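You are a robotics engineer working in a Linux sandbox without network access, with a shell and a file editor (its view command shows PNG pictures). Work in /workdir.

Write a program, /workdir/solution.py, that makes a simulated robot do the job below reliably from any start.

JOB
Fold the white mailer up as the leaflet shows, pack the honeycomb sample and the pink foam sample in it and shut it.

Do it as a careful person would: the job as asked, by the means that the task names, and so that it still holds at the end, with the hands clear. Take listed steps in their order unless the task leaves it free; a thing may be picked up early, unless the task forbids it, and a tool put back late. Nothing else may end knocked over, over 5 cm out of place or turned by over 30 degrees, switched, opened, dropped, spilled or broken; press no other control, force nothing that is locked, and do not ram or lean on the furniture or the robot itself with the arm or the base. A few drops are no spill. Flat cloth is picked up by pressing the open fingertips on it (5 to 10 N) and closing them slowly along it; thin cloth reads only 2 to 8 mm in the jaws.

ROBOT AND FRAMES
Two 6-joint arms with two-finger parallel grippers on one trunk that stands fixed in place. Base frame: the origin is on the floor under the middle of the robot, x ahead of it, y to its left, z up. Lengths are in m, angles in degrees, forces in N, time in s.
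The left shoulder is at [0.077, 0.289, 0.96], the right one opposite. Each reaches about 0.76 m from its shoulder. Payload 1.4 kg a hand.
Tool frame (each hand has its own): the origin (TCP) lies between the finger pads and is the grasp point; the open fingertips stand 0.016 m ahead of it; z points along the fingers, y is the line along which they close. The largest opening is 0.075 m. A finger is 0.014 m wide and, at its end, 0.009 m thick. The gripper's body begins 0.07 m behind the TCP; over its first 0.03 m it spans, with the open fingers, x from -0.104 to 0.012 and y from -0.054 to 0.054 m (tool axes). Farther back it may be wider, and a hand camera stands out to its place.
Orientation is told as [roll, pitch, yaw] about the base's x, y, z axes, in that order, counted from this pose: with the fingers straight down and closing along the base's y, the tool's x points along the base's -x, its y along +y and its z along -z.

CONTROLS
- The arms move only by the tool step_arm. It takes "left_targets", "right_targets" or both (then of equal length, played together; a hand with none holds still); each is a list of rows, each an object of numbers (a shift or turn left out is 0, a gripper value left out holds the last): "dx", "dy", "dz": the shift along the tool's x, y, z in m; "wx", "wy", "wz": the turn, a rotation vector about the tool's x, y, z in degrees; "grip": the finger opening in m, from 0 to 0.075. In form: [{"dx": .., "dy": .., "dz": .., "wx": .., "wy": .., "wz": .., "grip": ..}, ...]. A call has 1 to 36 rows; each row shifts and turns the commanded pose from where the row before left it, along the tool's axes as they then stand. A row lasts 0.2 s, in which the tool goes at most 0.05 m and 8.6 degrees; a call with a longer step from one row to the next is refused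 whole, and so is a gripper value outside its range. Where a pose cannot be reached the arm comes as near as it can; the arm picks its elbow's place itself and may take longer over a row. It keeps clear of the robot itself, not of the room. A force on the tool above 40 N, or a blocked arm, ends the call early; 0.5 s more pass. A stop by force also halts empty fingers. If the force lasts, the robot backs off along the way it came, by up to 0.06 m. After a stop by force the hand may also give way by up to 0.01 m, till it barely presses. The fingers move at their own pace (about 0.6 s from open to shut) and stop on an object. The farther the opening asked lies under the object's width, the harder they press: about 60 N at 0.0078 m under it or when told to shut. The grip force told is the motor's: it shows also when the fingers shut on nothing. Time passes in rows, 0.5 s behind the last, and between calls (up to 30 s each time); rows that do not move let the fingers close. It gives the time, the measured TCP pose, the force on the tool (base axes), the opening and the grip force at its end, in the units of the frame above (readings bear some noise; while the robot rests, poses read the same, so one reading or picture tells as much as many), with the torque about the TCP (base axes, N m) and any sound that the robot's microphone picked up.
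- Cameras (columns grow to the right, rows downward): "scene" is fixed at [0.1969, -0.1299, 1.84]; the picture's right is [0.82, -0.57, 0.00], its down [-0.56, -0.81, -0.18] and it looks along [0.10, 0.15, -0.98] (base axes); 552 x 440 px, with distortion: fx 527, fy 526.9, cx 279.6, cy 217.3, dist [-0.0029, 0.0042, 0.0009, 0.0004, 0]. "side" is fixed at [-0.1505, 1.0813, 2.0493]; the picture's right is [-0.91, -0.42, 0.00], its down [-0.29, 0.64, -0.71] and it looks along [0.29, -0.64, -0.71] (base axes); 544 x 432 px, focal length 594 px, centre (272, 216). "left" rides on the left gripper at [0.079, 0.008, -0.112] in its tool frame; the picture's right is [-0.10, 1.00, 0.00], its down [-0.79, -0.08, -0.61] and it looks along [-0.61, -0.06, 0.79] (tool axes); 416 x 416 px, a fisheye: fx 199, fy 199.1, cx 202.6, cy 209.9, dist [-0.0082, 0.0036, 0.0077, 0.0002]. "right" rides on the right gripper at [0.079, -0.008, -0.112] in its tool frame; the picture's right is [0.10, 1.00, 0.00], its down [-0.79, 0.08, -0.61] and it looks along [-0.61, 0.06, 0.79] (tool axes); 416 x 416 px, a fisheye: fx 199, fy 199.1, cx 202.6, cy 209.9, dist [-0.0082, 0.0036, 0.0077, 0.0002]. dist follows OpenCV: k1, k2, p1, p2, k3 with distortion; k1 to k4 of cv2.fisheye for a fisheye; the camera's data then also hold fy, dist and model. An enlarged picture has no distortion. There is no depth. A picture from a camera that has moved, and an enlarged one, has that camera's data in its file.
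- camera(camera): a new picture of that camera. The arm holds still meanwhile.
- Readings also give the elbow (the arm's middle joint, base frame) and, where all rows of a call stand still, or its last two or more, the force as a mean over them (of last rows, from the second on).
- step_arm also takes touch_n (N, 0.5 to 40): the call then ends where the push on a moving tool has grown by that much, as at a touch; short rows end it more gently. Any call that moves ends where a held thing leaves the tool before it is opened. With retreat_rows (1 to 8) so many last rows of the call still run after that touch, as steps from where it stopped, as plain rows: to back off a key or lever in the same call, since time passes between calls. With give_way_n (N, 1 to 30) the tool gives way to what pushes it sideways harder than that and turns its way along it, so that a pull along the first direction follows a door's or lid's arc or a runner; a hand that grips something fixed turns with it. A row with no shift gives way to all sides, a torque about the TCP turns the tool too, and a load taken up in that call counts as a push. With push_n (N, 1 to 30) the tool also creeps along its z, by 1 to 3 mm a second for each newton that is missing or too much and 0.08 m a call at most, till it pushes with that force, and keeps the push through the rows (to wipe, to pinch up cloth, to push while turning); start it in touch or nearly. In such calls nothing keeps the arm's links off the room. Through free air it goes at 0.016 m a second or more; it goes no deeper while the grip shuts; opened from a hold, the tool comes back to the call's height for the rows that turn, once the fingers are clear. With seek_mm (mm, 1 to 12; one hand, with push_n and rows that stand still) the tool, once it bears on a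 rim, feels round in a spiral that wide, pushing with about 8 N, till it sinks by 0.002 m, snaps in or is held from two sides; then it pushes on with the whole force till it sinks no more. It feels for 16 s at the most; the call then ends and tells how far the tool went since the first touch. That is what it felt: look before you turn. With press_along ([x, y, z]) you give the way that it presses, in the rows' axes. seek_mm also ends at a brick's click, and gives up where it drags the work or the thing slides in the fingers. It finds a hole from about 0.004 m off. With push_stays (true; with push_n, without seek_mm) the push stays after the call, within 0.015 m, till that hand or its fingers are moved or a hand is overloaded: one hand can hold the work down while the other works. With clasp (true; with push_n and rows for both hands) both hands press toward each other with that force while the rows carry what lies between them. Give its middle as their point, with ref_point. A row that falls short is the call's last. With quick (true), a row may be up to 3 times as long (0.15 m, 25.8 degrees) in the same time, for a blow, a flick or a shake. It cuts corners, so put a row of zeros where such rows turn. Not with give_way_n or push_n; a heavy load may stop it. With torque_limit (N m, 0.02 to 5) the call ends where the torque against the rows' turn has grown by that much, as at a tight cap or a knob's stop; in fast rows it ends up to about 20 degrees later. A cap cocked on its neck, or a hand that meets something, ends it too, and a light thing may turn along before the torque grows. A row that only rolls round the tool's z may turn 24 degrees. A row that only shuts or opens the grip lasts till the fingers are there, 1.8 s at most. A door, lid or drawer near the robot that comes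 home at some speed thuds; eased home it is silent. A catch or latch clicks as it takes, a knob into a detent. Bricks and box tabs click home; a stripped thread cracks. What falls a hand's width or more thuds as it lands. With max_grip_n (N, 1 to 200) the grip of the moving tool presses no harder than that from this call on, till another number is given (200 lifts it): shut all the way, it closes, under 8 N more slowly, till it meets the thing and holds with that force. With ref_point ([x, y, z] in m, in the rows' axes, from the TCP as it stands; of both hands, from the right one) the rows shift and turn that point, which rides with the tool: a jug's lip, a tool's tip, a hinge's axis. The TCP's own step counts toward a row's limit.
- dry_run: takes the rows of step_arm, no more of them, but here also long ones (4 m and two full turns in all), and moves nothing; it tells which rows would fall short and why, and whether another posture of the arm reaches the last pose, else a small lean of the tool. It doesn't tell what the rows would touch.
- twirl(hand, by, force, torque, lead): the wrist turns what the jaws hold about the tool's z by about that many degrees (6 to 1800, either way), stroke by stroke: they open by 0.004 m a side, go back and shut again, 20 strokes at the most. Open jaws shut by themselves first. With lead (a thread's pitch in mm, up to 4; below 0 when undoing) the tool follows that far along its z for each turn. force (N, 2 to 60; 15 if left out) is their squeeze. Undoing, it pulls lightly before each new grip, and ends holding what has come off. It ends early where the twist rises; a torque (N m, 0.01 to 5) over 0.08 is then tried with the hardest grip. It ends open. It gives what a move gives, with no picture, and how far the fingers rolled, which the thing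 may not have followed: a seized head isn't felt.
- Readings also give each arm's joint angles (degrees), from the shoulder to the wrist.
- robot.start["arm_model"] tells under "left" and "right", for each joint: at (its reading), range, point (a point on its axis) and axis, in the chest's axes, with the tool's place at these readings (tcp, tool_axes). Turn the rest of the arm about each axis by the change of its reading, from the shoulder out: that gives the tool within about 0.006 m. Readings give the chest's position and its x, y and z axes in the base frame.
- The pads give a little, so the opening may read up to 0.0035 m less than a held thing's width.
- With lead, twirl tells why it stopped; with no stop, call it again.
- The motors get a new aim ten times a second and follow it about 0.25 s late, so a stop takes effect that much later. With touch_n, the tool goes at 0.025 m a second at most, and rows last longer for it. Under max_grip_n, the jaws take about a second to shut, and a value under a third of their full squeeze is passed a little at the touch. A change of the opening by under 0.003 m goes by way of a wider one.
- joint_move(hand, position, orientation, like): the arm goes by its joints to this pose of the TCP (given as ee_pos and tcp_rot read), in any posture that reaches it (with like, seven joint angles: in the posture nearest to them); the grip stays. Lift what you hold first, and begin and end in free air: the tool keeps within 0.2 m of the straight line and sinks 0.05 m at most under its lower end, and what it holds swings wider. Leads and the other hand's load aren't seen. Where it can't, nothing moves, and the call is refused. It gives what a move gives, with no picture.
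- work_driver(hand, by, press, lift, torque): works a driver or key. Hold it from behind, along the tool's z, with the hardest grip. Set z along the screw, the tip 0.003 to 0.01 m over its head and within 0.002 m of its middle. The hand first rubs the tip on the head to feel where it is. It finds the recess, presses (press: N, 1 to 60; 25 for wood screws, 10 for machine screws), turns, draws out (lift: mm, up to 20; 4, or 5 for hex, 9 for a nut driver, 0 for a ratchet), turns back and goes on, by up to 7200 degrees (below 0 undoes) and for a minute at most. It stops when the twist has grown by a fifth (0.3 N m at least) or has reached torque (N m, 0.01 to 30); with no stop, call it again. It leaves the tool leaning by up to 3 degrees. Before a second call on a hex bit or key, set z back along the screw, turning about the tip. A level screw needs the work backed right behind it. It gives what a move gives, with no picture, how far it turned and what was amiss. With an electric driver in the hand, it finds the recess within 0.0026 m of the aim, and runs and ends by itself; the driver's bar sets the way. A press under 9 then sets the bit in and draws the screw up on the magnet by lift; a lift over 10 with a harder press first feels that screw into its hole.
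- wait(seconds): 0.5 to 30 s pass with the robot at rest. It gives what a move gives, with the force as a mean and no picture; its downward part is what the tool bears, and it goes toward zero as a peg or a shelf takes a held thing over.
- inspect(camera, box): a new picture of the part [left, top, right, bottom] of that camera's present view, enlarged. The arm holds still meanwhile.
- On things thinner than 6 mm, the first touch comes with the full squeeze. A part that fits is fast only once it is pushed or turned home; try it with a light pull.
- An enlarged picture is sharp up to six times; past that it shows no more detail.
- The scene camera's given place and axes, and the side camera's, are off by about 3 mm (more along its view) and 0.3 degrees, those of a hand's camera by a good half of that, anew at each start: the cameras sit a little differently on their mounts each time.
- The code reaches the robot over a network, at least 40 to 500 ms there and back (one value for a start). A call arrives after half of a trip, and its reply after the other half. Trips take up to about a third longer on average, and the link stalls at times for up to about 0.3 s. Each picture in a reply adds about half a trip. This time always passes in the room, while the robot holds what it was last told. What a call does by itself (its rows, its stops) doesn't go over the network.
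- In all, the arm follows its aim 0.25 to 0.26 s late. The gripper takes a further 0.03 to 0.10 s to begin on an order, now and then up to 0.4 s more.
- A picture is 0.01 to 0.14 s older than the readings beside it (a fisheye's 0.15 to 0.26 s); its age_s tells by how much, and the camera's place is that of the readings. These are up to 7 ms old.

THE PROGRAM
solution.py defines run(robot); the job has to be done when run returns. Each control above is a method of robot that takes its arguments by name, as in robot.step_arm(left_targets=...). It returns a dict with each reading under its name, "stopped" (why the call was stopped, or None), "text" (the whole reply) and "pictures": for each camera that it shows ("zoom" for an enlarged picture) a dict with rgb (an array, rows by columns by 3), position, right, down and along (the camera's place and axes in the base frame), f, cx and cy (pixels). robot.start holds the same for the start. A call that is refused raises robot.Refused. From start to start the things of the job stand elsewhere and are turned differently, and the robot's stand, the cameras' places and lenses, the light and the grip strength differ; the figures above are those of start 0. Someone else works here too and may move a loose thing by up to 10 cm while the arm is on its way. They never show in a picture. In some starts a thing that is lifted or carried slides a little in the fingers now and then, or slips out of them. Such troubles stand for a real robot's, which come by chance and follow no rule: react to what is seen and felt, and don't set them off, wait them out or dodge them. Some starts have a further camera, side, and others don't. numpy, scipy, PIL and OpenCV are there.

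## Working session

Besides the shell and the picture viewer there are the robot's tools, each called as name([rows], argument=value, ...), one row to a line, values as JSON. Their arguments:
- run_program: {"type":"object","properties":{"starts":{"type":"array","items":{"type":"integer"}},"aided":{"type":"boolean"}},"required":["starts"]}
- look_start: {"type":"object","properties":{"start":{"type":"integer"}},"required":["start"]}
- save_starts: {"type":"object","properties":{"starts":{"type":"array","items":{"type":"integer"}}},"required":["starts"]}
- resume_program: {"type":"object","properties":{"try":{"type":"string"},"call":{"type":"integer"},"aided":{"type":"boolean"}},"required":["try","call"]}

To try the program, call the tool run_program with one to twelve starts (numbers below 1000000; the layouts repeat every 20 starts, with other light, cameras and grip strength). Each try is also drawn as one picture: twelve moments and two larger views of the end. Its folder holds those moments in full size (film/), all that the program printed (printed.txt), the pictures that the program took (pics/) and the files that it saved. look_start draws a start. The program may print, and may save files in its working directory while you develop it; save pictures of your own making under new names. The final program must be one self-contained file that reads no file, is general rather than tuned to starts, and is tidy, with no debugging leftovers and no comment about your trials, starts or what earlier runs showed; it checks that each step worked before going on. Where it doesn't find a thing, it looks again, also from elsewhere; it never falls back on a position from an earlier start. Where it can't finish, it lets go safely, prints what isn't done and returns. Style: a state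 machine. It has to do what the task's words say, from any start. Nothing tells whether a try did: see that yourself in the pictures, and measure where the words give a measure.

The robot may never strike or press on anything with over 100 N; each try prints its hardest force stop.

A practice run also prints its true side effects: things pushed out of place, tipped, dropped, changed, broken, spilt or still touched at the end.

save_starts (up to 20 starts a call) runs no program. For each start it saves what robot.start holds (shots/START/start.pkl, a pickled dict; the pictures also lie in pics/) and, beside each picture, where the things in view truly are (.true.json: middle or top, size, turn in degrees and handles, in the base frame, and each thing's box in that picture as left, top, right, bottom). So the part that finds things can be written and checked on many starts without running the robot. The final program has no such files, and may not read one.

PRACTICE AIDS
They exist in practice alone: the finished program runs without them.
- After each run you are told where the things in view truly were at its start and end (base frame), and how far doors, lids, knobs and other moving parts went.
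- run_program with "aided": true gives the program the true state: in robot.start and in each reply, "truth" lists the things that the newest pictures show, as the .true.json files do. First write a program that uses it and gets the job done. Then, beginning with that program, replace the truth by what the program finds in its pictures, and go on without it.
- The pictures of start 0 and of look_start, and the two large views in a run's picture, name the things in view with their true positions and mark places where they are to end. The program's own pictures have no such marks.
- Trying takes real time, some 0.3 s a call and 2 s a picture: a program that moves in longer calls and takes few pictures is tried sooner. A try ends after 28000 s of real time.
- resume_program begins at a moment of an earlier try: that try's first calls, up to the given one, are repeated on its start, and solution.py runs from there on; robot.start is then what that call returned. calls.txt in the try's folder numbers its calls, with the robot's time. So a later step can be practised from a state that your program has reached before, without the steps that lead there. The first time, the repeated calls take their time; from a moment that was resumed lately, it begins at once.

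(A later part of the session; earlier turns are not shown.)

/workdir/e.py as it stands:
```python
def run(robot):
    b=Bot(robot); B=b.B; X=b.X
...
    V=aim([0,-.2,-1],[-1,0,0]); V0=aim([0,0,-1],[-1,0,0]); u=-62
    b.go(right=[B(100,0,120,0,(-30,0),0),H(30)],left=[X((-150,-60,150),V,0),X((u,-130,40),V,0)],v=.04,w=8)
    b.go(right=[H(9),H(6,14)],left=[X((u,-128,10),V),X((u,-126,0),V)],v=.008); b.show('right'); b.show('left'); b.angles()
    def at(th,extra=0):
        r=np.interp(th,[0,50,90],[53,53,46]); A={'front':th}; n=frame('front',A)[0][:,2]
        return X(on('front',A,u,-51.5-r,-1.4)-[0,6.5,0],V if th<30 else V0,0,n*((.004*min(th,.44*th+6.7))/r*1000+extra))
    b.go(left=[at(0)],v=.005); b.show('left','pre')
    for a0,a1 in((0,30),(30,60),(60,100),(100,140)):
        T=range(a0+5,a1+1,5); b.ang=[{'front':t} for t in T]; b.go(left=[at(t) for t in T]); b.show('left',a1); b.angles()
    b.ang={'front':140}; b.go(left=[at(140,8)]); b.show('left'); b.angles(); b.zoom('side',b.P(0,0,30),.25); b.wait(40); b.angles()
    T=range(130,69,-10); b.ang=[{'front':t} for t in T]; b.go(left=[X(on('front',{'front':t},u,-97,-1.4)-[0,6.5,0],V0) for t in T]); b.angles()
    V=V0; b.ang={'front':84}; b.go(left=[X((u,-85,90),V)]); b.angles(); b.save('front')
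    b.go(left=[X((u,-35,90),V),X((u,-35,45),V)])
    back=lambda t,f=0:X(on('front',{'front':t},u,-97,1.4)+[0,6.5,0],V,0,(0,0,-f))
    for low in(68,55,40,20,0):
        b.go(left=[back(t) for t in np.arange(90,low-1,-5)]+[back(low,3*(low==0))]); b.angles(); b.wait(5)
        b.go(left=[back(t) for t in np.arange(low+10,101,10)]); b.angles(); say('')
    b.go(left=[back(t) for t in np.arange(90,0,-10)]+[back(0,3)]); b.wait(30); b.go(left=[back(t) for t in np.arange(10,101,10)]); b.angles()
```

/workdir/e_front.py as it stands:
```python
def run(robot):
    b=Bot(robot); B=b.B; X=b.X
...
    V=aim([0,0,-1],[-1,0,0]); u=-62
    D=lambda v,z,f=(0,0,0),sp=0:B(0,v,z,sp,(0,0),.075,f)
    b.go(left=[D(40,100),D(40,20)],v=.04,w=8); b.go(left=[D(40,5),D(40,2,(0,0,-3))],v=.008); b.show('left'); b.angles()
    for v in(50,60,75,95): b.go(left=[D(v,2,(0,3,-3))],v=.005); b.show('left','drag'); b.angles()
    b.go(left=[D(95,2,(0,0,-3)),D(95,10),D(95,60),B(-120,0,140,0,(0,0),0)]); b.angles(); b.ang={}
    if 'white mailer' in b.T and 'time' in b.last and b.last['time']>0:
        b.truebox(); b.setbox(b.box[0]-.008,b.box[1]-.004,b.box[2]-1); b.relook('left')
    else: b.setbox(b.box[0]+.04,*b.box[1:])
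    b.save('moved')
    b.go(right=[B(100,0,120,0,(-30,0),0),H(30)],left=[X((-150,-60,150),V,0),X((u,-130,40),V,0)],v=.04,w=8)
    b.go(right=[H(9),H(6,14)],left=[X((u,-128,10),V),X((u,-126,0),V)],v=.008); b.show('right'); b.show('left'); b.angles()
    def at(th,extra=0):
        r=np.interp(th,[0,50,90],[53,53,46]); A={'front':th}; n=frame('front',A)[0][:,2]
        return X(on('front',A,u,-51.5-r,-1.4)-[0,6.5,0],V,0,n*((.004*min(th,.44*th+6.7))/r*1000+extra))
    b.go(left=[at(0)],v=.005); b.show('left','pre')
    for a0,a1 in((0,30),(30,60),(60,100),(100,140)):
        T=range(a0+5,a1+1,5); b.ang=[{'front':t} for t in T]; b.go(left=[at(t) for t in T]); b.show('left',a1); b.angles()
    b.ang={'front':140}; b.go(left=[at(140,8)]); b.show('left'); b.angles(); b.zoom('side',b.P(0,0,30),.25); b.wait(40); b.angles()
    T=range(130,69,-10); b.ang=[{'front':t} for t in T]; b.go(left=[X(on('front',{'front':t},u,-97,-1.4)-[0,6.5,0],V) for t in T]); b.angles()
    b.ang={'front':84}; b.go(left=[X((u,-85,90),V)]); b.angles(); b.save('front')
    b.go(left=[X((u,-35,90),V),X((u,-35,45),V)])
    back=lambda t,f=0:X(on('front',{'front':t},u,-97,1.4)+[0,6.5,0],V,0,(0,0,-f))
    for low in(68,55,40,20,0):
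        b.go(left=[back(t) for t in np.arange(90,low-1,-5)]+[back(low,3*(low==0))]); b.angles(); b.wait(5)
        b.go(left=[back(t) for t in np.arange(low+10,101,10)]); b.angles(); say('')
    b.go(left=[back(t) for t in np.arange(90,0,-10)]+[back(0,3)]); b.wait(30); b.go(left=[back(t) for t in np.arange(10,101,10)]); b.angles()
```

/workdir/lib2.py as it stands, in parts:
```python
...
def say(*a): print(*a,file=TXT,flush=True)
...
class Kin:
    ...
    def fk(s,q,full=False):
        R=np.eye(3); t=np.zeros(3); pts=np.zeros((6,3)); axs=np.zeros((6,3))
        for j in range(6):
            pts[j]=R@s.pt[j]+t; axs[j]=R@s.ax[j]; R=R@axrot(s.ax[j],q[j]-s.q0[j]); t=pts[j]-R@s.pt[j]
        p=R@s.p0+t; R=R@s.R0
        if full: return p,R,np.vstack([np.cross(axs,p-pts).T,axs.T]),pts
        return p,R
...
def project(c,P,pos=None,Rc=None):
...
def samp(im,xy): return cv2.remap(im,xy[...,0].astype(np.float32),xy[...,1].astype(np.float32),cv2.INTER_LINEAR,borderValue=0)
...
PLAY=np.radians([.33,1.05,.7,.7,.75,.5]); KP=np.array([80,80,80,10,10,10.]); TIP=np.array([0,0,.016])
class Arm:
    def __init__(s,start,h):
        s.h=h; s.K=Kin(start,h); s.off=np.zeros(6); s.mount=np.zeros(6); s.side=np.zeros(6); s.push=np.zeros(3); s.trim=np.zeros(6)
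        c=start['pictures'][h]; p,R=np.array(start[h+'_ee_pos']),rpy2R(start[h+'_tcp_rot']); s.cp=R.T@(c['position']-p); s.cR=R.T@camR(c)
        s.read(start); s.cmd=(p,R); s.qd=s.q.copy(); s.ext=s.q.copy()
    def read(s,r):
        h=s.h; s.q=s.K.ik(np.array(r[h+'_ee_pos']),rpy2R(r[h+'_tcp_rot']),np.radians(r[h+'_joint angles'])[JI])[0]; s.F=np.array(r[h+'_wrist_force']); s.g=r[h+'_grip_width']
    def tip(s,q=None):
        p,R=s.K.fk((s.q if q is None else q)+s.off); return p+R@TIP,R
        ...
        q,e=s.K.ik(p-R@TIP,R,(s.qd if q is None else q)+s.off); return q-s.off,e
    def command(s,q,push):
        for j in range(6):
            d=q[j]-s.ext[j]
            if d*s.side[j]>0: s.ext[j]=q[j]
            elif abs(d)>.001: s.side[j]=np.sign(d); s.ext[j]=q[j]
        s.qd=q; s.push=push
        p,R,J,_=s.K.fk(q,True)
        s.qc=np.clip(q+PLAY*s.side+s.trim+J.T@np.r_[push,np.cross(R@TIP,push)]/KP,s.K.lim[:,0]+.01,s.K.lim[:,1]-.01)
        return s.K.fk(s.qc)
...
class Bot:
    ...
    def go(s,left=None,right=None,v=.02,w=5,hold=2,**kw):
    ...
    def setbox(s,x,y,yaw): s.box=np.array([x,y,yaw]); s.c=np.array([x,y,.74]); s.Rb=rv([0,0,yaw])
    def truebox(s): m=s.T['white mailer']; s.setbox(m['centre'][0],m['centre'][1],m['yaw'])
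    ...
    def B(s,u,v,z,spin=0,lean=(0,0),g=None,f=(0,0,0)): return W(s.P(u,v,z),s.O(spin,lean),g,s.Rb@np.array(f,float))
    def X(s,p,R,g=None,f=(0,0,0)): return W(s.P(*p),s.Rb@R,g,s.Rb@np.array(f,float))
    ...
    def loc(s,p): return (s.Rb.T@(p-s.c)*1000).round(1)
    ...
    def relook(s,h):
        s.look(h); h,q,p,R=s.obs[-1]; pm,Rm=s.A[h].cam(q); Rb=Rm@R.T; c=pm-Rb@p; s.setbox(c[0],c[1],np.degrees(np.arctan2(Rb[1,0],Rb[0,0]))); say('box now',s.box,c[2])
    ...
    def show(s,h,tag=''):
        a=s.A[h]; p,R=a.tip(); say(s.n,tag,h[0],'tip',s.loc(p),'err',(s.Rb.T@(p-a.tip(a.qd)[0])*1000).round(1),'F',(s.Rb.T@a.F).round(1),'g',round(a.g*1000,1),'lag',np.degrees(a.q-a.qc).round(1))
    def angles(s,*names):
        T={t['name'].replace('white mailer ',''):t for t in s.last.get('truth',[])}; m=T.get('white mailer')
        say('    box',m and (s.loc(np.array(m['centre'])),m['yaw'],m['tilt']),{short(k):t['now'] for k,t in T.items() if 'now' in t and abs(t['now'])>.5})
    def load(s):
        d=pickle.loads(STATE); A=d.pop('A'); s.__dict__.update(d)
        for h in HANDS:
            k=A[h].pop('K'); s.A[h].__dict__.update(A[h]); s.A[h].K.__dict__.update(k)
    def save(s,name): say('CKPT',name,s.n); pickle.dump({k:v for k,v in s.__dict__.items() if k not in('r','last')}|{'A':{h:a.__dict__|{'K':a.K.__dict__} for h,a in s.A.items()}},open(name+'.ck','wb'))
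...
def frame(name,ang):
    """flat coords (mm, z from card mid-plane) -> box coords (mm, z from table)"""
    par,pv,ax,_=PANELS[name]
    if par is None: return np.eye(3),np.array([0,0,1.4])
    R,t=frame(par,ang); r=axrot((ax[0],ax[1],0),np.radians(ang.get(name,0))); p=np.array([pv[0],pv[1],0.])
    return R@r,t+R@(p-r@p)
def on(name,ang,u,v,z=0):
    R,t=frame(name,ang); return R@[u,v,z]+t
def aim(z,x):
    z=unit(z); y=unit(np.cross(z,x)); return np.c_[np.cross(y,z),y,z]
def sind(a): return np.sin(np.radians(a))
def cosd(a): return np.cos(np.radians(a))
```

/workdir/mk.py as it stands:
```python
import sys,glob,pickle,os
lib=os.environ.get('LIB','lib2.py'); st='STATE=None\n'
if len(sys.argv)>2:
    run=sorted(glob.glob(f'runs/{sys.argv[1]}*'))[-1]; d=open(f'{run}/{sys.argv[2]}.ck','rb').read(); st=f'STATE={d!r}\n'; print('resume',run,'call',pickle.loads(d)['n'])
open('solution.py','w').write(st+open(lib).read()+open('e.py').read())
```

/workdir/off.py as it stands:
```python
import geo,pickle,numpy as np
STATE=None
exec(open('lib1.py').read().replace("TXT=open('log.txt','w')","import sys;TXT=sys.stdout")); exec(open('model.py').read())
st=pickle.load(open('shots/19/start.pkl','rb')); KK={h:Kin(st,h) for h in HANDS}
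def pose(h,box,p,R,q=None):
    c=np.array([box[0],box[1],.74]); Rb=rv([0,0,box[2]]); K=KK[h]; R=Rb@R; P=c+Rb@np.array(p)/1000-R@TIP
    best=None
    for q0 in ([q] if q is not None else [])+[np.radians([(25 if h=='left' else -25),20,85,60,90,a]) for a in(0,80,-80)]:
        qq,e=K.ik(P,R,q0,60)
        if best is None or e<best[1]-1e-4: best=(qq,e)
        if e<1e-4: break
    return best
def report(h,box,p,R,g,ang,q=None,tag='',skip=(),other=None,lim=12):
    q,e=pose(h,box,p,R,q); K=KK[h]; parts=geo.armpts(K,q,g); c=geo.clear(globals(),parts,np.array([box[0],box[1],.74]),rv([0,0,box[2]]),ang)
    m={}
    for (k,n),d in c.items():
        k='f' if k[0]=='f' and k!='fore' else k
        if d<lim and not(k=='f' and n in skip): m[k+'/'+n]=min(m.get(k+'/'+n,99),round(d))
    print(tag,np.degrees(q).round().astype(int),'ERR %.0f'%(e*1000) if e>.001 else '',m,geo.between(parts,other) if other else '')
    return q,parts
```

resume_program(try="runs/012_start19", call=33, aided=true)

```text
start 19: the program ran to its end; ended at 224 s after 32 calls; force stops 0; side effects: mailer is still touched; picture: runs/014_start19/film.png
truly, at the start (base frame, m): white mailer middle [0.319, 0.122, 0.741], turned -91.0 degrees; honeycomb sample middle [0.42, -0.144, 0.749], turned 72.0 degrees; white mailer inside top [0.323, 0.122, 0.743], turned -91.0 degrees; pink foam sample middle [0.605, -0.082, 0.748], turned 38.0 degrees; white mailer front wall middle [0.238, 0.123, 0.741], turned to -0.0 degrees (shut 90.0, open 0.0); white mailer back wall middle [0.4, 0.121, 0.741], turned to -0.0 degrees (shut 90.0, open 0.0); white mailer left outer wall middle [0.32, 0.25, 0.741], turned to -0.0 degrees (shut 90.0, open 0.0); white mailer left front ear middle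 [0.241, 0.24, 0.741], turned to -0.0 degrees (shut 90.0, open 0.0); white mailer right outer wall middle [0.318, -0.006, 0.741], turned to -0.0 degrees (shut 90.0, open 0.0); white mailer left back ear middle [0.4, 0.238, 0.741], turned to 0.0 degrees (shut 90.0, open 0.0); white mailer right front ear middle [0.238, 0.005, 0.741], turned to -0.0 degrees (shut 90.0, open 0.0); white mailer left wall top middle [0.321, 0.283, 0.741], turned to -0.0 degrees (shut 90.0, open 0.0); white mailer right back ear middle [0.397, 0.004, 0.741], turned to 0.0 degrees (shut 90.0, open 0.0); white mailer right wall top middle [0.317, -0.039, 0.741], turned to -0.0 degrees (shut 90.0, open 0.0); white mailer lid middle [0.48, 0.12, 0.741], turned to -0.0 degrees (shut 90.0, open 0.0); white mailer left inner wall middle [0.321, 0.315, 0.741], turned to -0.0 degrees (shut 90.0, open 0.0)
truly, at the end (base frame, m): white mailer middle [0.349, 0.12, 0.741], turned -90.0 degrees; honeycomb sample middle [0.42, -0.144, 0.749], turned 72.0 degrees; white mailer inside top [0.353, 0.12, 0.743], turned -90.0 degrees; pink foam sample middle [0.605, -0.082, 0.748], turned 38.0 degrees; white mailer right outer wall middle [0.349, -0.008, 0.742], turned to 0.0 degrees (shut 90.0, open 0.0); white mailer back wall middle [0.43, 0.12, 0.741], turned to 0.0 degrees (shut 90.0, open 0.0); white mailer right back ear middle [0.429, 0.002, 0.742], turned to 0.0 degrees (shut 90.0, open 0.0); white mailer left front ear middle [0.269, 0.237, 0.742], turned to 0.1 degrees (shut 90.0, open 0.0); white mailer left outer wall middle [0.348, 0.248, 0.742], turned to 0.0 degrees (shut 90.0, open 0.0); white mailer front wall middle [0.268, 0.119, 0.741], turned to -0.0 degrees (shut 90.0, open 0.0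); white mailer right wall top middle [0.35, -0.041, 0.742], turned to -0.0 degrees (shut 90.0, open 0.0); white mailer right front ear middle [0.27, 0.002, 0.742], turned to 0.1 degrees (shut 90.0, open 0.0); white mailer left wall top middle [0.348, 0.281, 0.742], turned to -0.0 degrees (shut 90.0, open 0.0); white mailer right inner wall middle [0.35, -0.073, 0.742], turned to -0.0 degrees (shut 90.0, open 0.0); white mailer left back ear middle [0.428, 0.237, 0.742], turned to 0.0 degrees (shut 90.0, open 0.0); white mailer left inner wall middle [0.348, 0.312, 0.742], turned to -0.0 degrees (shut 90.0, open 0.0)
truly, parts that move: white mailer front wall turns from 90 (shut) to 0 (open) degrees: -0 at the start, -0.1 to 1.1 on the way, -0 at the end; white mailer back wall turns from 90 (shut) to 0 (open) degrees: -0 at the start, -0 to -0 on the way, 0 at the end; white mailer left outer wall turns from 90 (shut) to 0 (open) degrees: -0 at the start, -0 to 0.1 on the way, 0 at the end; white mailer left front ear turns from 90 (shut) to 0 (open) degrees: -0 at the start, -0 to 0.1 on the way, 0.1 at the end; white mailer right outer wall turns from 90 (shut) to 0 (open) degrees: -0 at the start, -0 to -0 on the way, 0 at the end; white mailer left back ear turns from 90 (shut) to 0 (open) degrees: 0 at the start, 0 to 0 on the way, 0 at the end; white mailer right front ear turns from 90 (shut) to 0 (open) degrees: -0 at the start, -0 to 0.1 on the way, 0.1 at the end; white mailer left wall top turns from 90 (shut) to 0 (open) degrees: -0 at the start, -0 to -0 on the way, -0 at the end
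```

```bash
cd /workdir && cat runs/014*/log.txt | cut -c1-150
```

```text
35  r tip [48.6 18.6  1. ] err [ 3.6 -6.4 -5. ] F [ 0.7  1.  16.2] g 0.0 lag [-0.1 -5.4 -2.9 -4.7 -7.2  1.8]
35  l tip [ -64.4 -128.5   -1.7] err [-2.4 -2.5 -1.7] F [ 0.1 -1.4  2.2] g 0.1 lag [ 0.5 -0.8 -0.2  0.3 -0.5  0.6]
    box (array([-3.,  9.,  1.]), -90.0, 0) {}
36 pre l tip [ -62.3 -119.5   -0.9] err [-0.3 -8.5 -0.9] F [-0.  -4.3  0.8] g 0.1 lag [ 1.1 -0.8  1.1 -0.2 -1.4  1.2]
37 30 l tip [-59.8 -98.7  28.8] err [2.2 5.9 2.1] F [ 1.2  2.3 -1.1] g 0.1 lag [-0.3  0.7 -0.4  0.6 -0.8 -0.4]
    box (array([-3.,  9.,  1.]), -90.0, 0) {'front': 1.1}
38 60 l tip [-57.5 -69.1  47.9] err [ 4.5 15.7  2.8] F [-1.1 -2.6  1.3] g 0.1 lag [ 0.3 -1.   0.9 -0.6 -0.9  0.3]
    box (array([-3.,  9.,  1.]), -90.0, 0) {'front': 1.1}
39 100 l tip [-54.9 -23.7  51.2] err [ 7.1 27.7  4.3] F [-0.6 -2.8  0.9] g 0.1 lag [ 0.3 -0.8  0.7  0.4 -0.6  0.7]
    box (array([-3.,  9.,  1.]), -90.0, 0) {'front': 1.0}
40 140 l tip [-55.5   4.4  31.3] err [ 6.5 28.  -0.7] F [-1.2 -3.3  1.7] g 0.1 lag [ 0.4 -0.8  0.6  0.5  0.5  0.7]
    box (array([-3.,  9.,  1.]), -90.0, 0) {'front': 1.0}
41  l tip [-41.6  35.8  33.4] err [20.4 59.5  1.4] F [-1.2 -2.2  0.9] g 0.1 lag [ 0.3 -0.9  0.5  0.9 -0.6  0.5]
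    box (array([-3.,  9.,  1.]), -90.0, 0) {'front': 1.0}
    box (array([-3.,  9.,  1.]), -90.0, 0) {'front': 1.0}
    box (array([-3.,  9.,  1.]), -90.0, 0) {'front': 1.0}
    box (array([-3.,  9.,  1.]), -90.0, 0) {'front': 1.0}
CKPT front 46
    box (array([-3.,  9.,  1.]), -90.0, 0) {'front': 1.0}
    box (array([-3.,  9.,  1.]), -90.0, 0) {'front': 1.0}

    box (array([-3.,  9.,  1.]), -90.0, 0) {'front': 1.0}
    box (array([-3.,  9.,  1.]), -90.0, 0) {'front': 1.0}

    box (array([-3.,  9.,  1.]), -90.0, 0) {'front': 1.0}
    box (array([-3.,  9.,  1.]), -90.0, 0) {'front': 1.0}

    box (array([-3.,  9.,  1.]), -90.0, 0) {'front': 1.0}
    box (array([-3.,  9.,  1.]), -90.0, 0) {'front': 0.9}

    box (array([-3.,  9.,  1.]), -90.0, 0) {}
    box (array([-3.,  9.,  1.]), -90.0, 0) {}

    box (array([-3.,  9.,  1.]), -90.0, 0) {}
```

```bash
cd /workdir && python3 - <<'E'
s=open('lib2.py').read()
s=s.replace("'F',(s.Rb.T@a.F).round(1),'g',round(a.g*1000,1),'lag',np.degrees(a.q-a.qc).round(1))","'F',(s.Rb.T@a.F).round(1),'Fe',(s.Rb.T@a.force()).round(1),'g',round(a.g*1000,1))")
s=s.replace("    def command(s,q,push):","""    def force(s):
        p,R,J,_=s.K.fk(s.q,True); A=(J[:3]+np.cross(J[3:].T,R@TIP).T).T; w=1/(PLAY*KP)
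        return np.linalg.lstsq(A*w[:,None],(s.q-s.qc+PLAY*s.side)*KP*w,rcond=None)[0]
    def command(s,q,push):""")
s=s.replace("m and (s.loc(np.array(m['centre'])),m['yaw'],m['tilt'])","m and '%s %s %s'%(s.loc(np.array(m['centre'])),m['yaw'],m['tilt'])")
open('lib2.py','w').write(s)
s=open('e.py').read()
s=s.replace("V=aim([0,-.2,-1],[-1,0,0]);","V=aim([0,0,-1],[-1,0,0]);")
s=s.replace("    b.go(right=[B(100,0,120","""    D=lambda v,z,f=(0,0,0),sp=0:B(0,v,z,sp,(0,0),.075,f)
    b.go(left=[D(20,100),D(20,20)],v=.04,w=8); b.go(left=[D(20,5),D(20,2,(0,0,-6))],v=.008); b.show('left')
    for v in(22,35,45): b.go(left=[D(v,2,(0,3.8,-6))],v=.005); b.show('left','drag'); b.angles()
    b.go(left=[D(45,2,(0,0,-6)),D(45,10),D(45,60),B(-120,0,140,0,(0,0),0)]); b.angles(); b.ang={}
    if b.last['time']>0: b.truebox(); b.setbox(b.box[0]-.008,b.box[1]-.004,b.box[2]-1); b.relook('left')
    else: b.setbox(b.box[0]+.025,*b.box[1:])
    b.go(right=[B(100,0,120""")
s=s.replace("b.show('right'); b.show('left'); b.angles()","b.show('right'); b.show('left'); b.angles(); b.save('ready')")
s=s.replace("r=np.interp(th,[0,50,90],[53,53,46]); A={'front':th}; n=frame('front',A)[0][:,2]","r=np.interp(th,[0,45,90],[59,59,46]); A={'front':th}; t,n=frame('front',A)[0][:,1:].T")
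s=s.replace("/r*1000+extra))","/r*1000+extra)+t*np.interp(th,[0,35,70],[4,4,0]))")
s=s.replace("for a0,a1 in((0,30),(30,60),(60,100),(100,140)):","for a0,a1 in((0,15),(15,30),(30,45),(45,60),(60,80),(80,100),(100,140)):")
s=s.replace("b.show('left',a1); b.angles()","b.show('left',a1); b.angles()\n        if b.last['time']>0 and b.T['front wall']['now']<3: return")
open('e.py','w').write(s)
E
python3 dry.py 012 moved 2>&1| head -12; python3 mk.py 012 moved
```

```text
6 {'l': '93..100 40..55 90..90 29..29'}  
6 {'l': '101..101 36..37 90..90 29..29'} l.f/base=-1@1 l.f/table=2@1 
7 {'l': '100..100 37..37 90..90 29..29'} l.f/table=2@0 l.f/base=-1@0 
7 {'l': '96..96 39..39 90..90 28..28'} l.f/table=2@0 l.f/base=-1@0 
7 {'l': '93..93 40..40 90..90 27..27'} l.f/table=2@0 l.f/base=-1@0 l.f/back=-1@0 
8 {'l': '90..105 40..58 90..90 12..27'} l.f/table=2@0 l.f/base=-1@0 l.f/back=-1@0 
11 {'l': '121..140 29..58 90..90 -72..-46', 'r': '91..95 11..32 59..65 37..41'}  
12 {'l': '141..141 18..21 90..90 -47..-47', 'r': '91..91 8..8 59..59 41..41'} r.f/base=0@1 l.f/table=0@1 r.f/table=0@1 
16 {'l': '140..140 19..19 90..90 -48..-48'} l.f/table=0@0 l.f/front=0@0 r.f/table=0@0 r.f/base=0@0 
18 {'l': '139..139 20..23 90..90 -49..-48'} l.f/front=-1@2 r.f/table=0@0 r.f/base=0@0 
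18 {'l': '137..138 24..27 90..90 -49..-49'} l.f/front=-1@0 r.f/table=0@0 r.f/base=0@0 
18 {'l': '134..136 28..31 90..90 -51..-50'} l.f/front=-1@0 r.f/table=0@0 r.f/base=0@0 
resume runs/012_start19 call 33
```

resume_program(try="runs/012_start19", call=33, aided=true)

```text
start 19: the program ran to its end; ended at 84 s after 11 calls; force stops 0; side effects: mailer is still touched; picture: runs/015_start19/film.png
truly, at the start (base frame, m): white mailer middle [0.319, 0.122, 0.741], turned -91.0 degrees; honeycomb sample middle [0.42, -0.144, 0.749], turned 72.0 degrees; white mailer inside top [0.323, 0.122, 0.743], turned -91.0 degrees; pink foam sample middle [0.605, -0.082, 0.748], turned 38.0 degrees; white mailer front wall middle [0.238, 0.123, 0.741], turned to -0.0 degrees (shut 90.0, open 0.0); white mailer back wall middle [0.4, 0.121, 0.741], turned to -0.0 degrees (shut 90.0, open 0.0); white mailer left outer wall middle [0.32, 0.25, 0.741], turned to -0.0 degrees (shut 90.0, open 0.0); white mailer left front ear middle [0.241, 0.24, 0.741], turned to -0.0 degrees (shut 90.0, open 0.0); white mailer right outer wall middle [0.318, -0.006, 0.741], turned to -0.0 degrees (shut 90.0, open 0.0); white mailer left back ear middle [0.4, 0.238, 0.741], turned to 0.0 degrees (shut 90.0, open 0.0); white mailer right front ear middle [0.238, 0.005, 0.741], turned to -0.0 degrees (shut 90.0, open 0.0); white mailer left wall top middle [0.321, 0.283, 0.741], turned to -0.0 degrees (shut 90.0, open 0.0); white mailer right back ear middle [0.397, 0.004, 0.741], turned to 0.0 degrees (shut 90.0, open 0.0); white mailer right wall top middle [0.317, -0.039, 0.741], turned to -0.0 degrees (shut 90.0, open 0.0); white mailer lid middle [0.48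, 0.12, 0.741], turned to -0.0 degrees (shut 90.0, open 0.0); white mailer left inner wall middle [0.321, 0.315, 0.741], turned to -0.0 degrees (shut 90.0, open 0.0)
truly, at the end (base frame, m): white mailer middle [0.374, 0.115, 0.741], turned -90.0 degrees; honeycomb sample middle [0.43, -0.149, 0.749], turned 62.0 degrees; white mailer inside top [0.378, 0.115, 0.743], turned -90.0 degrees; pink foam sample middle [0.605, -0.082, 0.748], turned 38.0 degrees; white mailer front wall middle [0.293, 0.115, 0.742], turned to 0.0 degrees (shut 90.0, open 0.0); white mailer left front ear middle [0.294, 0.233, 0.742], turned to 0.0 degrees (shut 90.0, open 0.0); white mailer right outer wall middle [0.374, -0.013, 0.742], turned to 0.0 degrees (shut 90.0, open 0.0); white mailer back wall middle [0.455, 0.115, 0.742], turned to 0.1 degrees (shut 90.0, open 0.0); white mailer right back ear middle [0.453, -0.002, 0.742], turned to 0.0 degrees (shut 90.0, open 0.0); white mailer right wall top middle [0.374, -0.046, 0.742], turned to -0.0 degrees (shut 90.0, open 0.0); white mailer right front ear middle [0.294, -0.002, 0.742], turned to 0.0 degrees (shut 90.0, open 0.0); white mailer left outer wall middle [0.374, 0.243, 0.742], turned to 0.0 degrees (shut 90.0, open 0.0); white mailer right inner wall middle [0.374, -0.077, 0.742], turned to -0.0 degrees (shut 90.0, open 0.0); white mailer left wall top middle [0.374, 0.276, 0.742], turned to 0.0 degrees (shut 90.0, open 0.0); white mailer right lid wing middle [0.534, 0.007, 0.742], turned to 0.0 degrees (shut 90.0, open 0.0); white mailer lid middle [0.534, 0.115, 0.742], turned to -0.0 degrees (shut 90.0, open 0.0)
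truly, parts that move: white mailer front wall turns from 90 (shut) to 0 (open) degrees: -0 at the start, -0 to -0 on the way, 0 at the end; white mailer back wall turns from 90 (shut) to 0 (open) degrees: -0 at the start, -0 to 0.1 on the way, 0.1 at the end; white mailer left outer wall turns from 90 (shut) to 0 (open) degrees: -0 at the start, -0 to -0 on the way, 0 at the end; white mailer left front ear turns from 90 (shut) to 0 (open) degrees: -0 at the start, -0 to -0 on the way, 0 at the end; white mailer right outer wall turns from 90 (shut) to 0 (open) degrees: -0 at the start, -0 to -0 on the way, 0 at the end; white mailer left back ear turns from 90 (shut) to 0 (open) degrees: 0 at the start, 0 to 0 on the way, 0 at the end; white mailer right front ear turns from 90 (shut) to 0 (open) degrees: -0 at the start, -0 to -0 on the way, 0 at the end; white mailer left wall top turns from 90 (shut) to 0 (open) degrees: -0 at the start, -0 to -0 on the way, 0 at the end
```

```bash
cd /workdir && cat runs/015*/log.txt | cut -c1-150
```

```text
35  l tip [-2.6 18.2  3.2] err [-2.6 -1.8  1.2] F [-1.6  0.9  8.9] Fe [-0.4 -0.1  5.5] g 74.2
36 drag l tip [-2.6 27.1  3.3] err [-2.6  5.1  1.3] F [-2.4 -4.8  6.8] Fe [-0.9 -3.3  7.6] g 74.2
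    box [-1.1 14.   1. ] -89.0 0 {}
37 drag l tip [-0.4 43.   2.9] err [-0.4  8.   0.9] F [-0.6 -5.6  5.6] Fe [-0.5 -2.9  6.3] g 74.5
    box [ 1.7 24.1  1. ] -89.0 0 {}
38 drag l tip [ 0.6 54.9  2.9] err [0.6 9.9 0.9] F [-0.2 -5.8  6.9] Fe [-0.4 -2.8  6.2] g 74.5
    box [ 2.6 32.1  1. ] -89.0 0 {}
    box [ 1.6 32.1  2. ] -89.0 0 {}
look left 217 0.18 [ 0.6 -0.  -0.2]
box now [  0.3627   0.1117 -89.8289] 0.739600875949042
42  r tip [48.3 18.4  0.6] err [ 3.3 -6.6 -5.4] F [ 1.5 -0.2 15.3] Fe [-0.4 -0.3 12.8] g 0.0
42  l tip [ -65.  -127.     0.2] err [-2.9 -1.   0.2] F [ 1.6 -0.9  5.2] Fe [-0.3  0.1  0.3] g 0.0
    box [-3.3  9.3  1. ] -89.0 0 {}
CKPT ready 42
43 pre l tip [ -64.5 -114.8    1.4] err [-2.5  2.2  1.4] F [-1.6 -7.3  1.6] Fe [-0.4 -3.7  1.6] g 0.0
44 15 l tip [-52.4 -87.1  22.5] err [ 9.6 28.2  7.2] F [ 1.1 -0.4 -1. ] Fe [-0.3 -0.8  2.8] g 0.0
    box [-3.3 11.3  1. ] -90.0 0 {}
```

```bash
cd /workdir && cp e.py e_front.py && cat > e.py <<'E'
def run(robot):
    b=Bot(robot); B=b.B; X=b.X; u=-62
    def st(tag): 
        a=b.A['left']; say(tag,b.loc(a.tip()[0]),(b.Rb.T@a.force()).round(1),b.T['front wall']['now'],b.T['white mailer']['centre'])
    for nm,lean,g,off,pre in(('closed',0,0,-6.5,2),('fwd10',10,0,-6.5,2),('pad',3,.075,37.5,2),('pad4',3,.075,37.5,4)):
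        V=aim([0,sind(lean),-cosd(lean)],[-1,0,0]); z0=2*(g>0)
        def at(th,f,dz=0,gap=0):
            A={'front':th}; t,n=frame('front',A)[0][:,1:].T
            return X(on('front',A,u,-110.7-gap,-1.4)+[0,off,z0],V,g,t*f+[0,0,dz])
        w=at(0,0,0,8); b.go(left=[X((u,-130,30),V),(w[0]+[0,0,.03],)+w[1:]]); b.go(left=[w,at(0,0,-2,8)],v=.008); st(nm+' down')
        b.go(left=[at(0,0,-2,0),at(0,pre,-2)],v=.004); st('pre')
        b.go(left=[at(0,pre,0)],v=.004); st('pre')
        for th in(3,6,9,12,16,20):
            b.go(left=[at(th,pre)],v=.002); st(th)
        b.go(left=[at(20,0,0,10)]); st('off'); say('')
    V=aim([0,0,-1],[-1,0,0])
    b.go(left=[X((-70,-30,30),V,0)]); b.go(left=[X((-70,-30,3),V,0),X((-70,-30,3),V,0,(0,0,-5))],v=.008); st('slide')
    for v in(-20,-10,0,10,20): b.go(left=[X((-70,v,3),V,0,(0,3,-5))],v=.005); st('slide')
    b.go(left=[X((-70,20,30),V,0)])
E
python3 dry.py 015 ready 2>&1| grep -E "slab|body|short" | head; python3 mk.py 015 ready
```

```text
10 {'l': '146..147 18..18 98..98 -39..-38'} l.body/slab=3@0 r.f/table=0@0 r.f/base=0@0 
10 {'l': '148..148 8..8 98..98 -39..-39'} l.f/table=-2@0 l.body/slab=3@0 r.f/table=0@0 r.f/base=0@0 
11 {'l': '147..147 9..9 98..98 -40..-40'} l.f/table=-2@0 l.f/front=-1@0 l.body/slab=11@0 r.f/table=0@0 r.f/base=0@0 
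12 {'l': '147..147 9..9 98..98 -40..-40'} l.f/table=-2@0 l.f/front=-1@0 l.body/slab=11@0 r.f/table=0@0 r.f/base=0@0 
14 {'l': '146..146 10..10 98..98 -40..-40'} l.f/front=2@0 l.f/table=2@0 l.body/slab=11@0 r.f/table=0@0 r.f/base=0@0 
14 {'l': '146..146 10..10 98..98 -41..-41'} l.body/slab=11@0 r.f/table=0@0 r.f/base=0@0 
14 {'l': '146..146 11..11 98..98 -41..-41'} l.body/slab=11@0 r.f/table=0@0 r.f/base=0@0 
15 {'l': '146..146 16..16 98..98 -39..-39'} l.body/slab=8@0 r.f/table=0@0 r.f/base=0@0 
10 {'l': '133..142 24..26 92..93 -49..-42'} r.f/table=0@0 r.f/base=0@0 (52, 'body', 'body', 1)
10 {'l': '135..135 19..19 92..92 -49..-49'} l.f/base=1@0 l.f/table=0@0 r.f/table=0@0 r.f/base=0@0 (49, 'body', 'body', 0)
resume runs/015_start19 call 42
```

resume_program(try="runs/015_start19", call=42, aided=true)

```text
start 19: the program ran to its end; ended at 161 s after 52 calls; force stops 0; side effects: mailer is still touched; picture: runs/016_start19/film.png
truly, at the start (base frame, m): white mailer middle [0.319, 0.122, 0.741], turned -91.0 degrees; honeycomb sample middle [0.42, -0.144, 0.749], turned 72.0 degrees; white mailer inside top [0.323, 0.122, 0.743], turned -91.0 degrees; pink foam sample middle [0.605, -0.082, 0.748], turned 38.0 degrees; white mailer front wall middle [0.238, 0.123, 0.741], turned to -0.0 degrees (shut 90.0, open 0.0); white mailer back wall middle [0.4, 0.121, 0.741], turned to -0.0 degrees (shut 90.0, open 0.0); white mailer left outer wall middle [0.32, 0.25, 0.741], turned to -0.0 degrees (shut 90.0, open 0.0); white mailer left front ear middle [0.241, 0.24, 0.741], turned to -0.0 degrees (shut 90.0, open 0.0); white mailer right outer wall middle [0.318, -0.006, 0.741], turned to -0.0 degrees (shut 90.0, open 0.0); white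 mailer left back ear middle [0.4, 0.238, 0.741], turned to 0.0 degrees (shut 90.0, open 0.0); white mailer right front ear middle [0.238, 0.005, 0.741], turned to -0.0 degrees (shut 90.0, open 0.0); white mailer left wall top middle [0.321, 0.283, 0.741], turned to -0.0 degrees (shut 90.0, open 0.0); white mailer right back ear middle [0.397, 0.004, 0.741], turned to 0.0 degrees (shut 90.0, open 0.0); white mailer right wall top middle [0.317, -0.039, 0.741], turned to -0.0 degrees (shut 90.0, open 0.0); white mailer lid middle [0.48, 0.12, 0.741], turned to -0.0 degrees (shut 90.0, open 0.0); white mailer left inner wall middle [0.321, 0.315, 0.741], turned to -0.0 degrees (shut 90.0, open 0.0)
truly, at the end (base frame, m): white mailer middle [0.374, 0.115, 0.741], turned -90.0 degrees; honeycomb sample middle [0.43, -0.149, 0.749], turned 62.0 degrees; white mailer inside top [0.378, 0.115, 0.743], turned -90.0 degrees; pink foam sample middle [0.605, -0.082, 0.748], turned 38.0 degrees; white mailer left outer wall middle [0.374, 0.243, 0.742], turned to 0.5 degrees (shut 90.0, open 0.0); white mailer right outer wall middle [0.374, -0.013, 0.741], turned to 0.0 degrees (shut 90.0, open 0.0); white mailer back wall middle [0.456, 0.115, 0.742], turned to 0.0 degrees (shut 90.0, open 0.0); white mailer right back ear middle [0.454, -0.002, 0.742], turned to 0.0 degrees (shut 90.0, open 0.0); white mailer left back ear middle [0.454, 0.232, 0.742], turned to 0.0 degrees (shut 90.0, open 0.0); white mailer left wall top middle [0.375, 0.276, 0.742], turned to -0.0 degrees (shut 90.0, open 0.0); white mailer right wall top middle [0.374, -0.046, 0.742], turned to -0.0 degrees (shut 90.0, open 0.0); white mailer left front ear middle [0.295, 0.233, 0.742], turned to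 0.0 degrees (shut 90.0, open 0.0); white mailer front wall middle [0.294, 0.115, 0.742], turned to 0.4 degrees (shut 90.0, open 0.0); white mailer right front ear middle [0.295, -0.002, 0.742], turned to 0.0 degrees (shut 90.0, open 0.0); white mailer left inner wall middle [0.375, 0.308, 0.742], turned to -0.0 degrees (shut 90.0, open 0.0); white mailer right inner wall middle [0.374, -0.078, 0.742], turned to -0.0 degrees (shut 90.0, open 0.0)
truly, parts that move: white mailer front wall turns from 90 (shut) to 0 (open) degrees: -0 at the start, -0 to 5.9 on the way, 0.4 at the end; white mailer back wall turns from 90 (shut) to 0 (open) degrees: -0 at the start, -0 to -0 on the way, 0 at the end; white mailer left outer wall turns from 90 (shut) to 0 (open) degrees: -0 at the start, -0 to 0.5 on the way, 0.5 at the end; white mailer left front ear turns from 90 (shut) to 0 (open) degrees: -0 at the start, -0 to -0 on the way, 0 at the end; white mailer right outer wall turns from 90 (shut) to 0 (open) degrees: -0 at the start, -0 to 0.1 on the way, 0 at the end; white mailer left back ear turns from 90 (shut) to 0 (open) degrees: 0 at the start, 0 to 0 on the way, 0 at the end; white mailer right front ear turns from 90 (shut) to 0 (open) degrees: -0 at the start, -0 to -0 on the way, 0 at the end; white mailer left wall top turns from 90 (shut) to 0 (open) degrees: -0 at the start, -0 to -0 on the way, -0 at the end
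```

```bash
cd /workdir && cat runs/016*/log.txt | cut -c1-150
```

```text
closed down [ -69. -129.   -3.] [-1.4  0.6 -3.1] 0.0 [0.372, 0.114, 0.741]
pre [ -68.6 -126.5   -2.1] [-0.4 -2.8  1.9] 0.0 [0.372, 0.114, 0.741]
pre [ -68.6 -126.5   -2. ] [-0.5 -2.9 -0.1] 0.0 [0.372, 0.114, 0.741]
3 [ -68.4 -126.2   -0.7] [-0.7 -2.6 -2.6] 0.0 [0.372, 0.114, 0.741]
6 [ -56.6 -103.8    9.4] [ 0.1 -0.8  2.9] 0.0 [0.372, 0.114, 0.741]
9 [ -55.6 -102.7   10.9] [ 0.1 -0.3  1. ] 0.0 [0.372, 0.114, 0.741]
12 [ -55.6 -101.8   13.8] [ 0.1 -0.1  0.4] 0.0 [0.372, 0.114, 0.741]
16 [ -56.2 -101.9   17.4] [ 0.1 -0.   0.2] 0.0 [0.372, 0.114, 0.741]
20 [ -57.3 -101.1   20.8] [-0.2  0.4 -1.5] 0.0 [0.372, 0.114, 0.741]
off [ -67.8 -123.    24.2] [-1.3  0.8 -2. ] 0.0 [0.372, 0.114, 0.741]

fwd10 down [ -63.5 -131.3   -4.6] [-0.4  0.7 -4.8] 0.0 [0.372, 0.114, 0.741]
pre [ -62.8 -126.7   -3.8] [ 0.7 -3.4  1.6] 0.0 [0.372, 0.114, 0.741]
pre [ -62.9 -126.5   -3.7] [ 0.5 -3.4 -1. ] 0.0 [0.372, 0.114, 0.741]
3 [ -63.2 -126.4   -1.2] [ 0.4 -3.  -2. ] 0.0 [0.372, 0.114, 0.741]
6 [ -54.7 -110.7    8.3] [ 0.8 -2.2  3. ] 0.0 [0.372, 0.114, 0.741]
9 [ -52.1 -108.2   11.3] [ 1.1 -1.7  2.1] 0.0 [0.372, 0.114, 0.741]
12 [ -52.4 -108.2   13.2] [ 1.1 -1.2  0.9] 0.0 [0.372, 0.114, 0.741]
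16 [ -53.5 -107.2   17.5] [ 0.8 -0.9  0.1] 0.0 [0.372, 0.114, 0.741]
20 [ -53.6 -106.3   20.9] [ 0.9 -0.6 -0.4] 0.0 [0.372, 0.114, 0.741]
off [ -63.1 -124.5   23.2] [-0.1  0.1 -0.8] 0.0 [0.372, 0.114, 0.741]

pad down [-63.6 -86.7   1.2] [ 0.1 -0.7  2.1] 0.0 [0.372, 0.114, 0.741]
pre [-60.7 -76.3   2. ] [ 0.5 -2.8  3.2] 0.0 [0.372, 0.114, 0.741]
pre [-60.5 -75.4   2. ] [ 0.5 -2.7  1.2] 0.0 [0.372, 0.114, 0.741]
3 [-58.5 -70.6   3.9] [ 0.3 -1.6 -1.2] 0.3 [0.372, 0.114, 0.741]
6 [-55.5 -66.1   9.4] [ 0.6 -1.3 -0.3] 1.0 [0.372, 0.114, 0.741]
9 [-54.6 -63.8  11.5] [ 0.6 -0.7 -1.9] 1.0 [0.372, 0.114, 0.741]
12 [-53.3 -62.1  14.3] [ 0.8 -0.4 -2.3] 1.0 [0.372, 0.114, 0.741]
16 [-53.4 -61.8  17.6] [ 0.8 -0.2 -2.8] 1.0 [0.372, 0.114, 0.741]
20 [-52.8 -60.4  23. ] [ 1.  -1.   0.7] 1.0 [0.372, 0.114, 0.741]
off [-62.2 -83.5  24.4] [ 0.2 -0.4 -1. ] 1.0 [0.372, 0.114, 0.741]

pad4 down [-63.4 -85.6   1.1] [ 0.2 -0.7  3.1] 1.0 [0.372, 0.114, 0.741]
pre [-59.6 -70.3   2.8] [ 0.2 -4.3  3.6] 1.0 [0.372, 0.114, 0.741]
pre [-59.6 -70.3   2.8] [ 0.3 -4.3  1.6] 1.0 [0.372, 0.114, 0.741]
3 [-59.6 -69.5   4.5] [ 0.1 -3.8  0.5] 1.9 [0.372, 0.114, 0.741]
6 [-59.5 -69.3   5.8] [ 0.  -3.4 -1.2] 3.2 [0.372, 0.115, 0.741]
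9 [-59.7 -69.3   8.7] [ 0.  -3.2 -1.4] 5.9 [0.372, 0.115, 0.741]
12 [-49.7 -50.8  18.6] [ 0.8 -1.4  0.5] 0.3 [0.373, 0.115, 0.741]
16 [-48.1 -47.3  21.1] [ 0.9 -0.6 -0.8] 0.3 [0.373, 0.115, 0.741]
20 [-48.  -46.8  24.3] [ 1.  -0.5 -0.8] 0.3 [0.373, 0.115, 0.741]
off [-62.3 -81.4  24.6] [ 0.  -0.2 -0.5] 0.3 [0.373, 0.115, 0.741]

slide [-70.1 -33.8   2.1] [ 0.2 -0.4  5.1] 0.3 [0.373, 0.115, 0.741]
slide [-71.1 -32.1   2.5] [ 0.8 -4.5  7.8] 0.3 [0.373, 0.115, 0.741]
slide [-71.2 -31.3   2.6] [ 1.2 -5.6  8.5] 0.3 [0.373, 0.115, 0.741]
slide [-71.6 -30.8   2.7] [ 1.6 -6.5  9.2] 0.3 [0.373, 0.115, 0.741]
slide [-72.  -29.6   2.8] [ 1.9 -7.4  9.4] 0.3 [0.373, 0.115, 0.741]
slide [-72.5 -19.5   3. ] [ 1.6 -7.4  8.5] 0.4 [0.374, 0.115, 0.741]
```

```bash
cd /workdir && ls runs/016*/film runs/016*/pics; python3 - <<'E'
from off import *
d=pickle.load(open('shots/19/start.pkl','rb')); out=[]
for k in('scene','side'):
    c=d['pictures'][k]; s=.001; X,Y=np.meshgrid(np.arange(.45,.1,-s),np.arange(.5,-.2,-s),indexing='ij'); im=samp(c['rgb'],project(c,np.stack([X,Y,X*0+.74],-1))).copy()
    for x in(.2,.25,.3): cv2.line(im,(0,int((.45-x)/s)),(60,int((.45-x)/s)),(255,0,0),1); cv2.putText(im,str(x),(62,int((.45-x)/s)),0,.4,(255,0,0))
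    out.append(im)
cv2.imwrite('v/a.png',np.hstack(out)[...,::-1])
E
```

```text
runs/016_start19/film:
00_61s.png
01_67s.png
02_81s.png
03_86s.png
04_92s.png
05_103s.png
06_110s.png
07_122s.png
08_130s.png
09_137s.png
10_154s.png
11_161s.pngls: cannot access 'runs/016*/pics': No such file or directory
```

View /workdir/v/a.png

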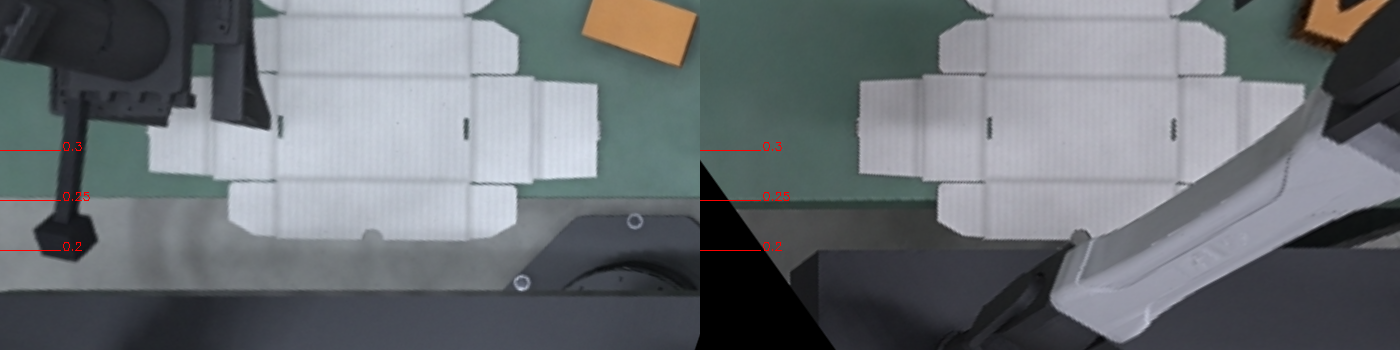

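```bash
cd /workdir
cat > e.py <<'E'
def run(robot):
    b=Bot(robot); B=b.B; X=b.X; u=-62; H=lambda z,f=0:B(45,25,z,0,(-38,0),0,(0,0,-f)); V=aim([0,0,-1],[-1,0,0])
    def st(tag): 
        a=b.A['left']; say(tag,b.loc(a.tip()[0]),(b.Rb.T@a.force()).round(1),b.T['front wall']['now'],b.T['white mailer']['centre'])
    b.go(right=[H(20),B(150,0,120,0,(-30,0),0)],left=[X((u,-127,30),V),X((u,-100,80),V)],v=.04,w=8)
    D=lambda v,z,f=(0,0,0),sp=0:B(-20,v,z,sp,(0,0),.075,f)
    b.go(left=[D(0,80),D(0,20)],v=.04,w=8); b.go(left=[D(0,5),D(0,2,(0,0,-12))],v=.008); st('press')
    for v in(2,10,20): b.go(left=[D(v,2,(0,6,-12))],v=.003); st('drag')
    b.go(left=[D(20,2,(0,0,-12)),D(20,10),D(20,60),B(-120,0,140,0,(0,0),0)])
    if b.last['time']>0: b.truebox(); b.setbox(b.box[0]-.008,b.box[1]-.004,b.box[2]-1); b.relook('left')
    else: b.setbox(b.box[0]+.02,*b.box[1:])
    b.go(right=[B(100,0,120,0,(-30,0),0),H(30)],left=[X((-150,-60,150),V,0),X((u,-125,40),V,0)],v=.04,w=8)
    b.go(right=[H(9),H(6,14)],v=.008); b.save('ready')
    for nm,lean,g,off,z0,pre in(('closed',0,0,-6.5,0,3),('closed',0,0,-6.5,0,5),('fwd8',8,0,-6.5,1,4),('pad',7,.06,30,4,2.5),('pad',7,.06,30,4,4.5)):
        V=aim([0,sind(lean),-cosd(lean)],[-1,0,0])
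        def at(th,f,dz=0,gap=0):
            A={'front':th}; t,n=frame('front',A)[0][:,1:].T
            return X(on('front',A,u,-110.7-gap,-1.4)+[0,off,z0],V,g,t*f+[0,0,dz])
        w=at(0,0,0,5); b.go(left=[X((u,-120,30),V),(w[0]+[0,0,.03],)+w[1:]]); b.go(left=[w,at(0,0,-2,5)],v=.008); st(nm+' down')
        b.go(left=[at(0,6,-2,-2)],v=.004); st('slide')
        b.go(left=[at(0,pre,-1)],v=.004); st('pre')
        for th in(4,8,12,16):
            b.go(left=[at(th,pre)],v=.002); st(th)
        b.go(left=[at(16,0,0,10)]); st('off'); say('')
E
python3 dry.py 015 ready 2>&1| grep -E "slab|body|short" | head -5; python3 mk.py 015 ready
```

```text
20 {'l': '134..134 16..16 95..95 -51..-51'} l.f/table=-1@0 l.f/front=0@0 r.f/table=0@0 r.f/base=0@0 (59, 'body', 'body', 0)
20 {'l': '134..134 16..16 95..95 -51..-51'} l.f/table=-1@0 l.f/front=0@0 r.f/table=0@0 r.f/base=0@0 (59, 'body', 'body', 0)
resume runs/015_start19 call 42
```

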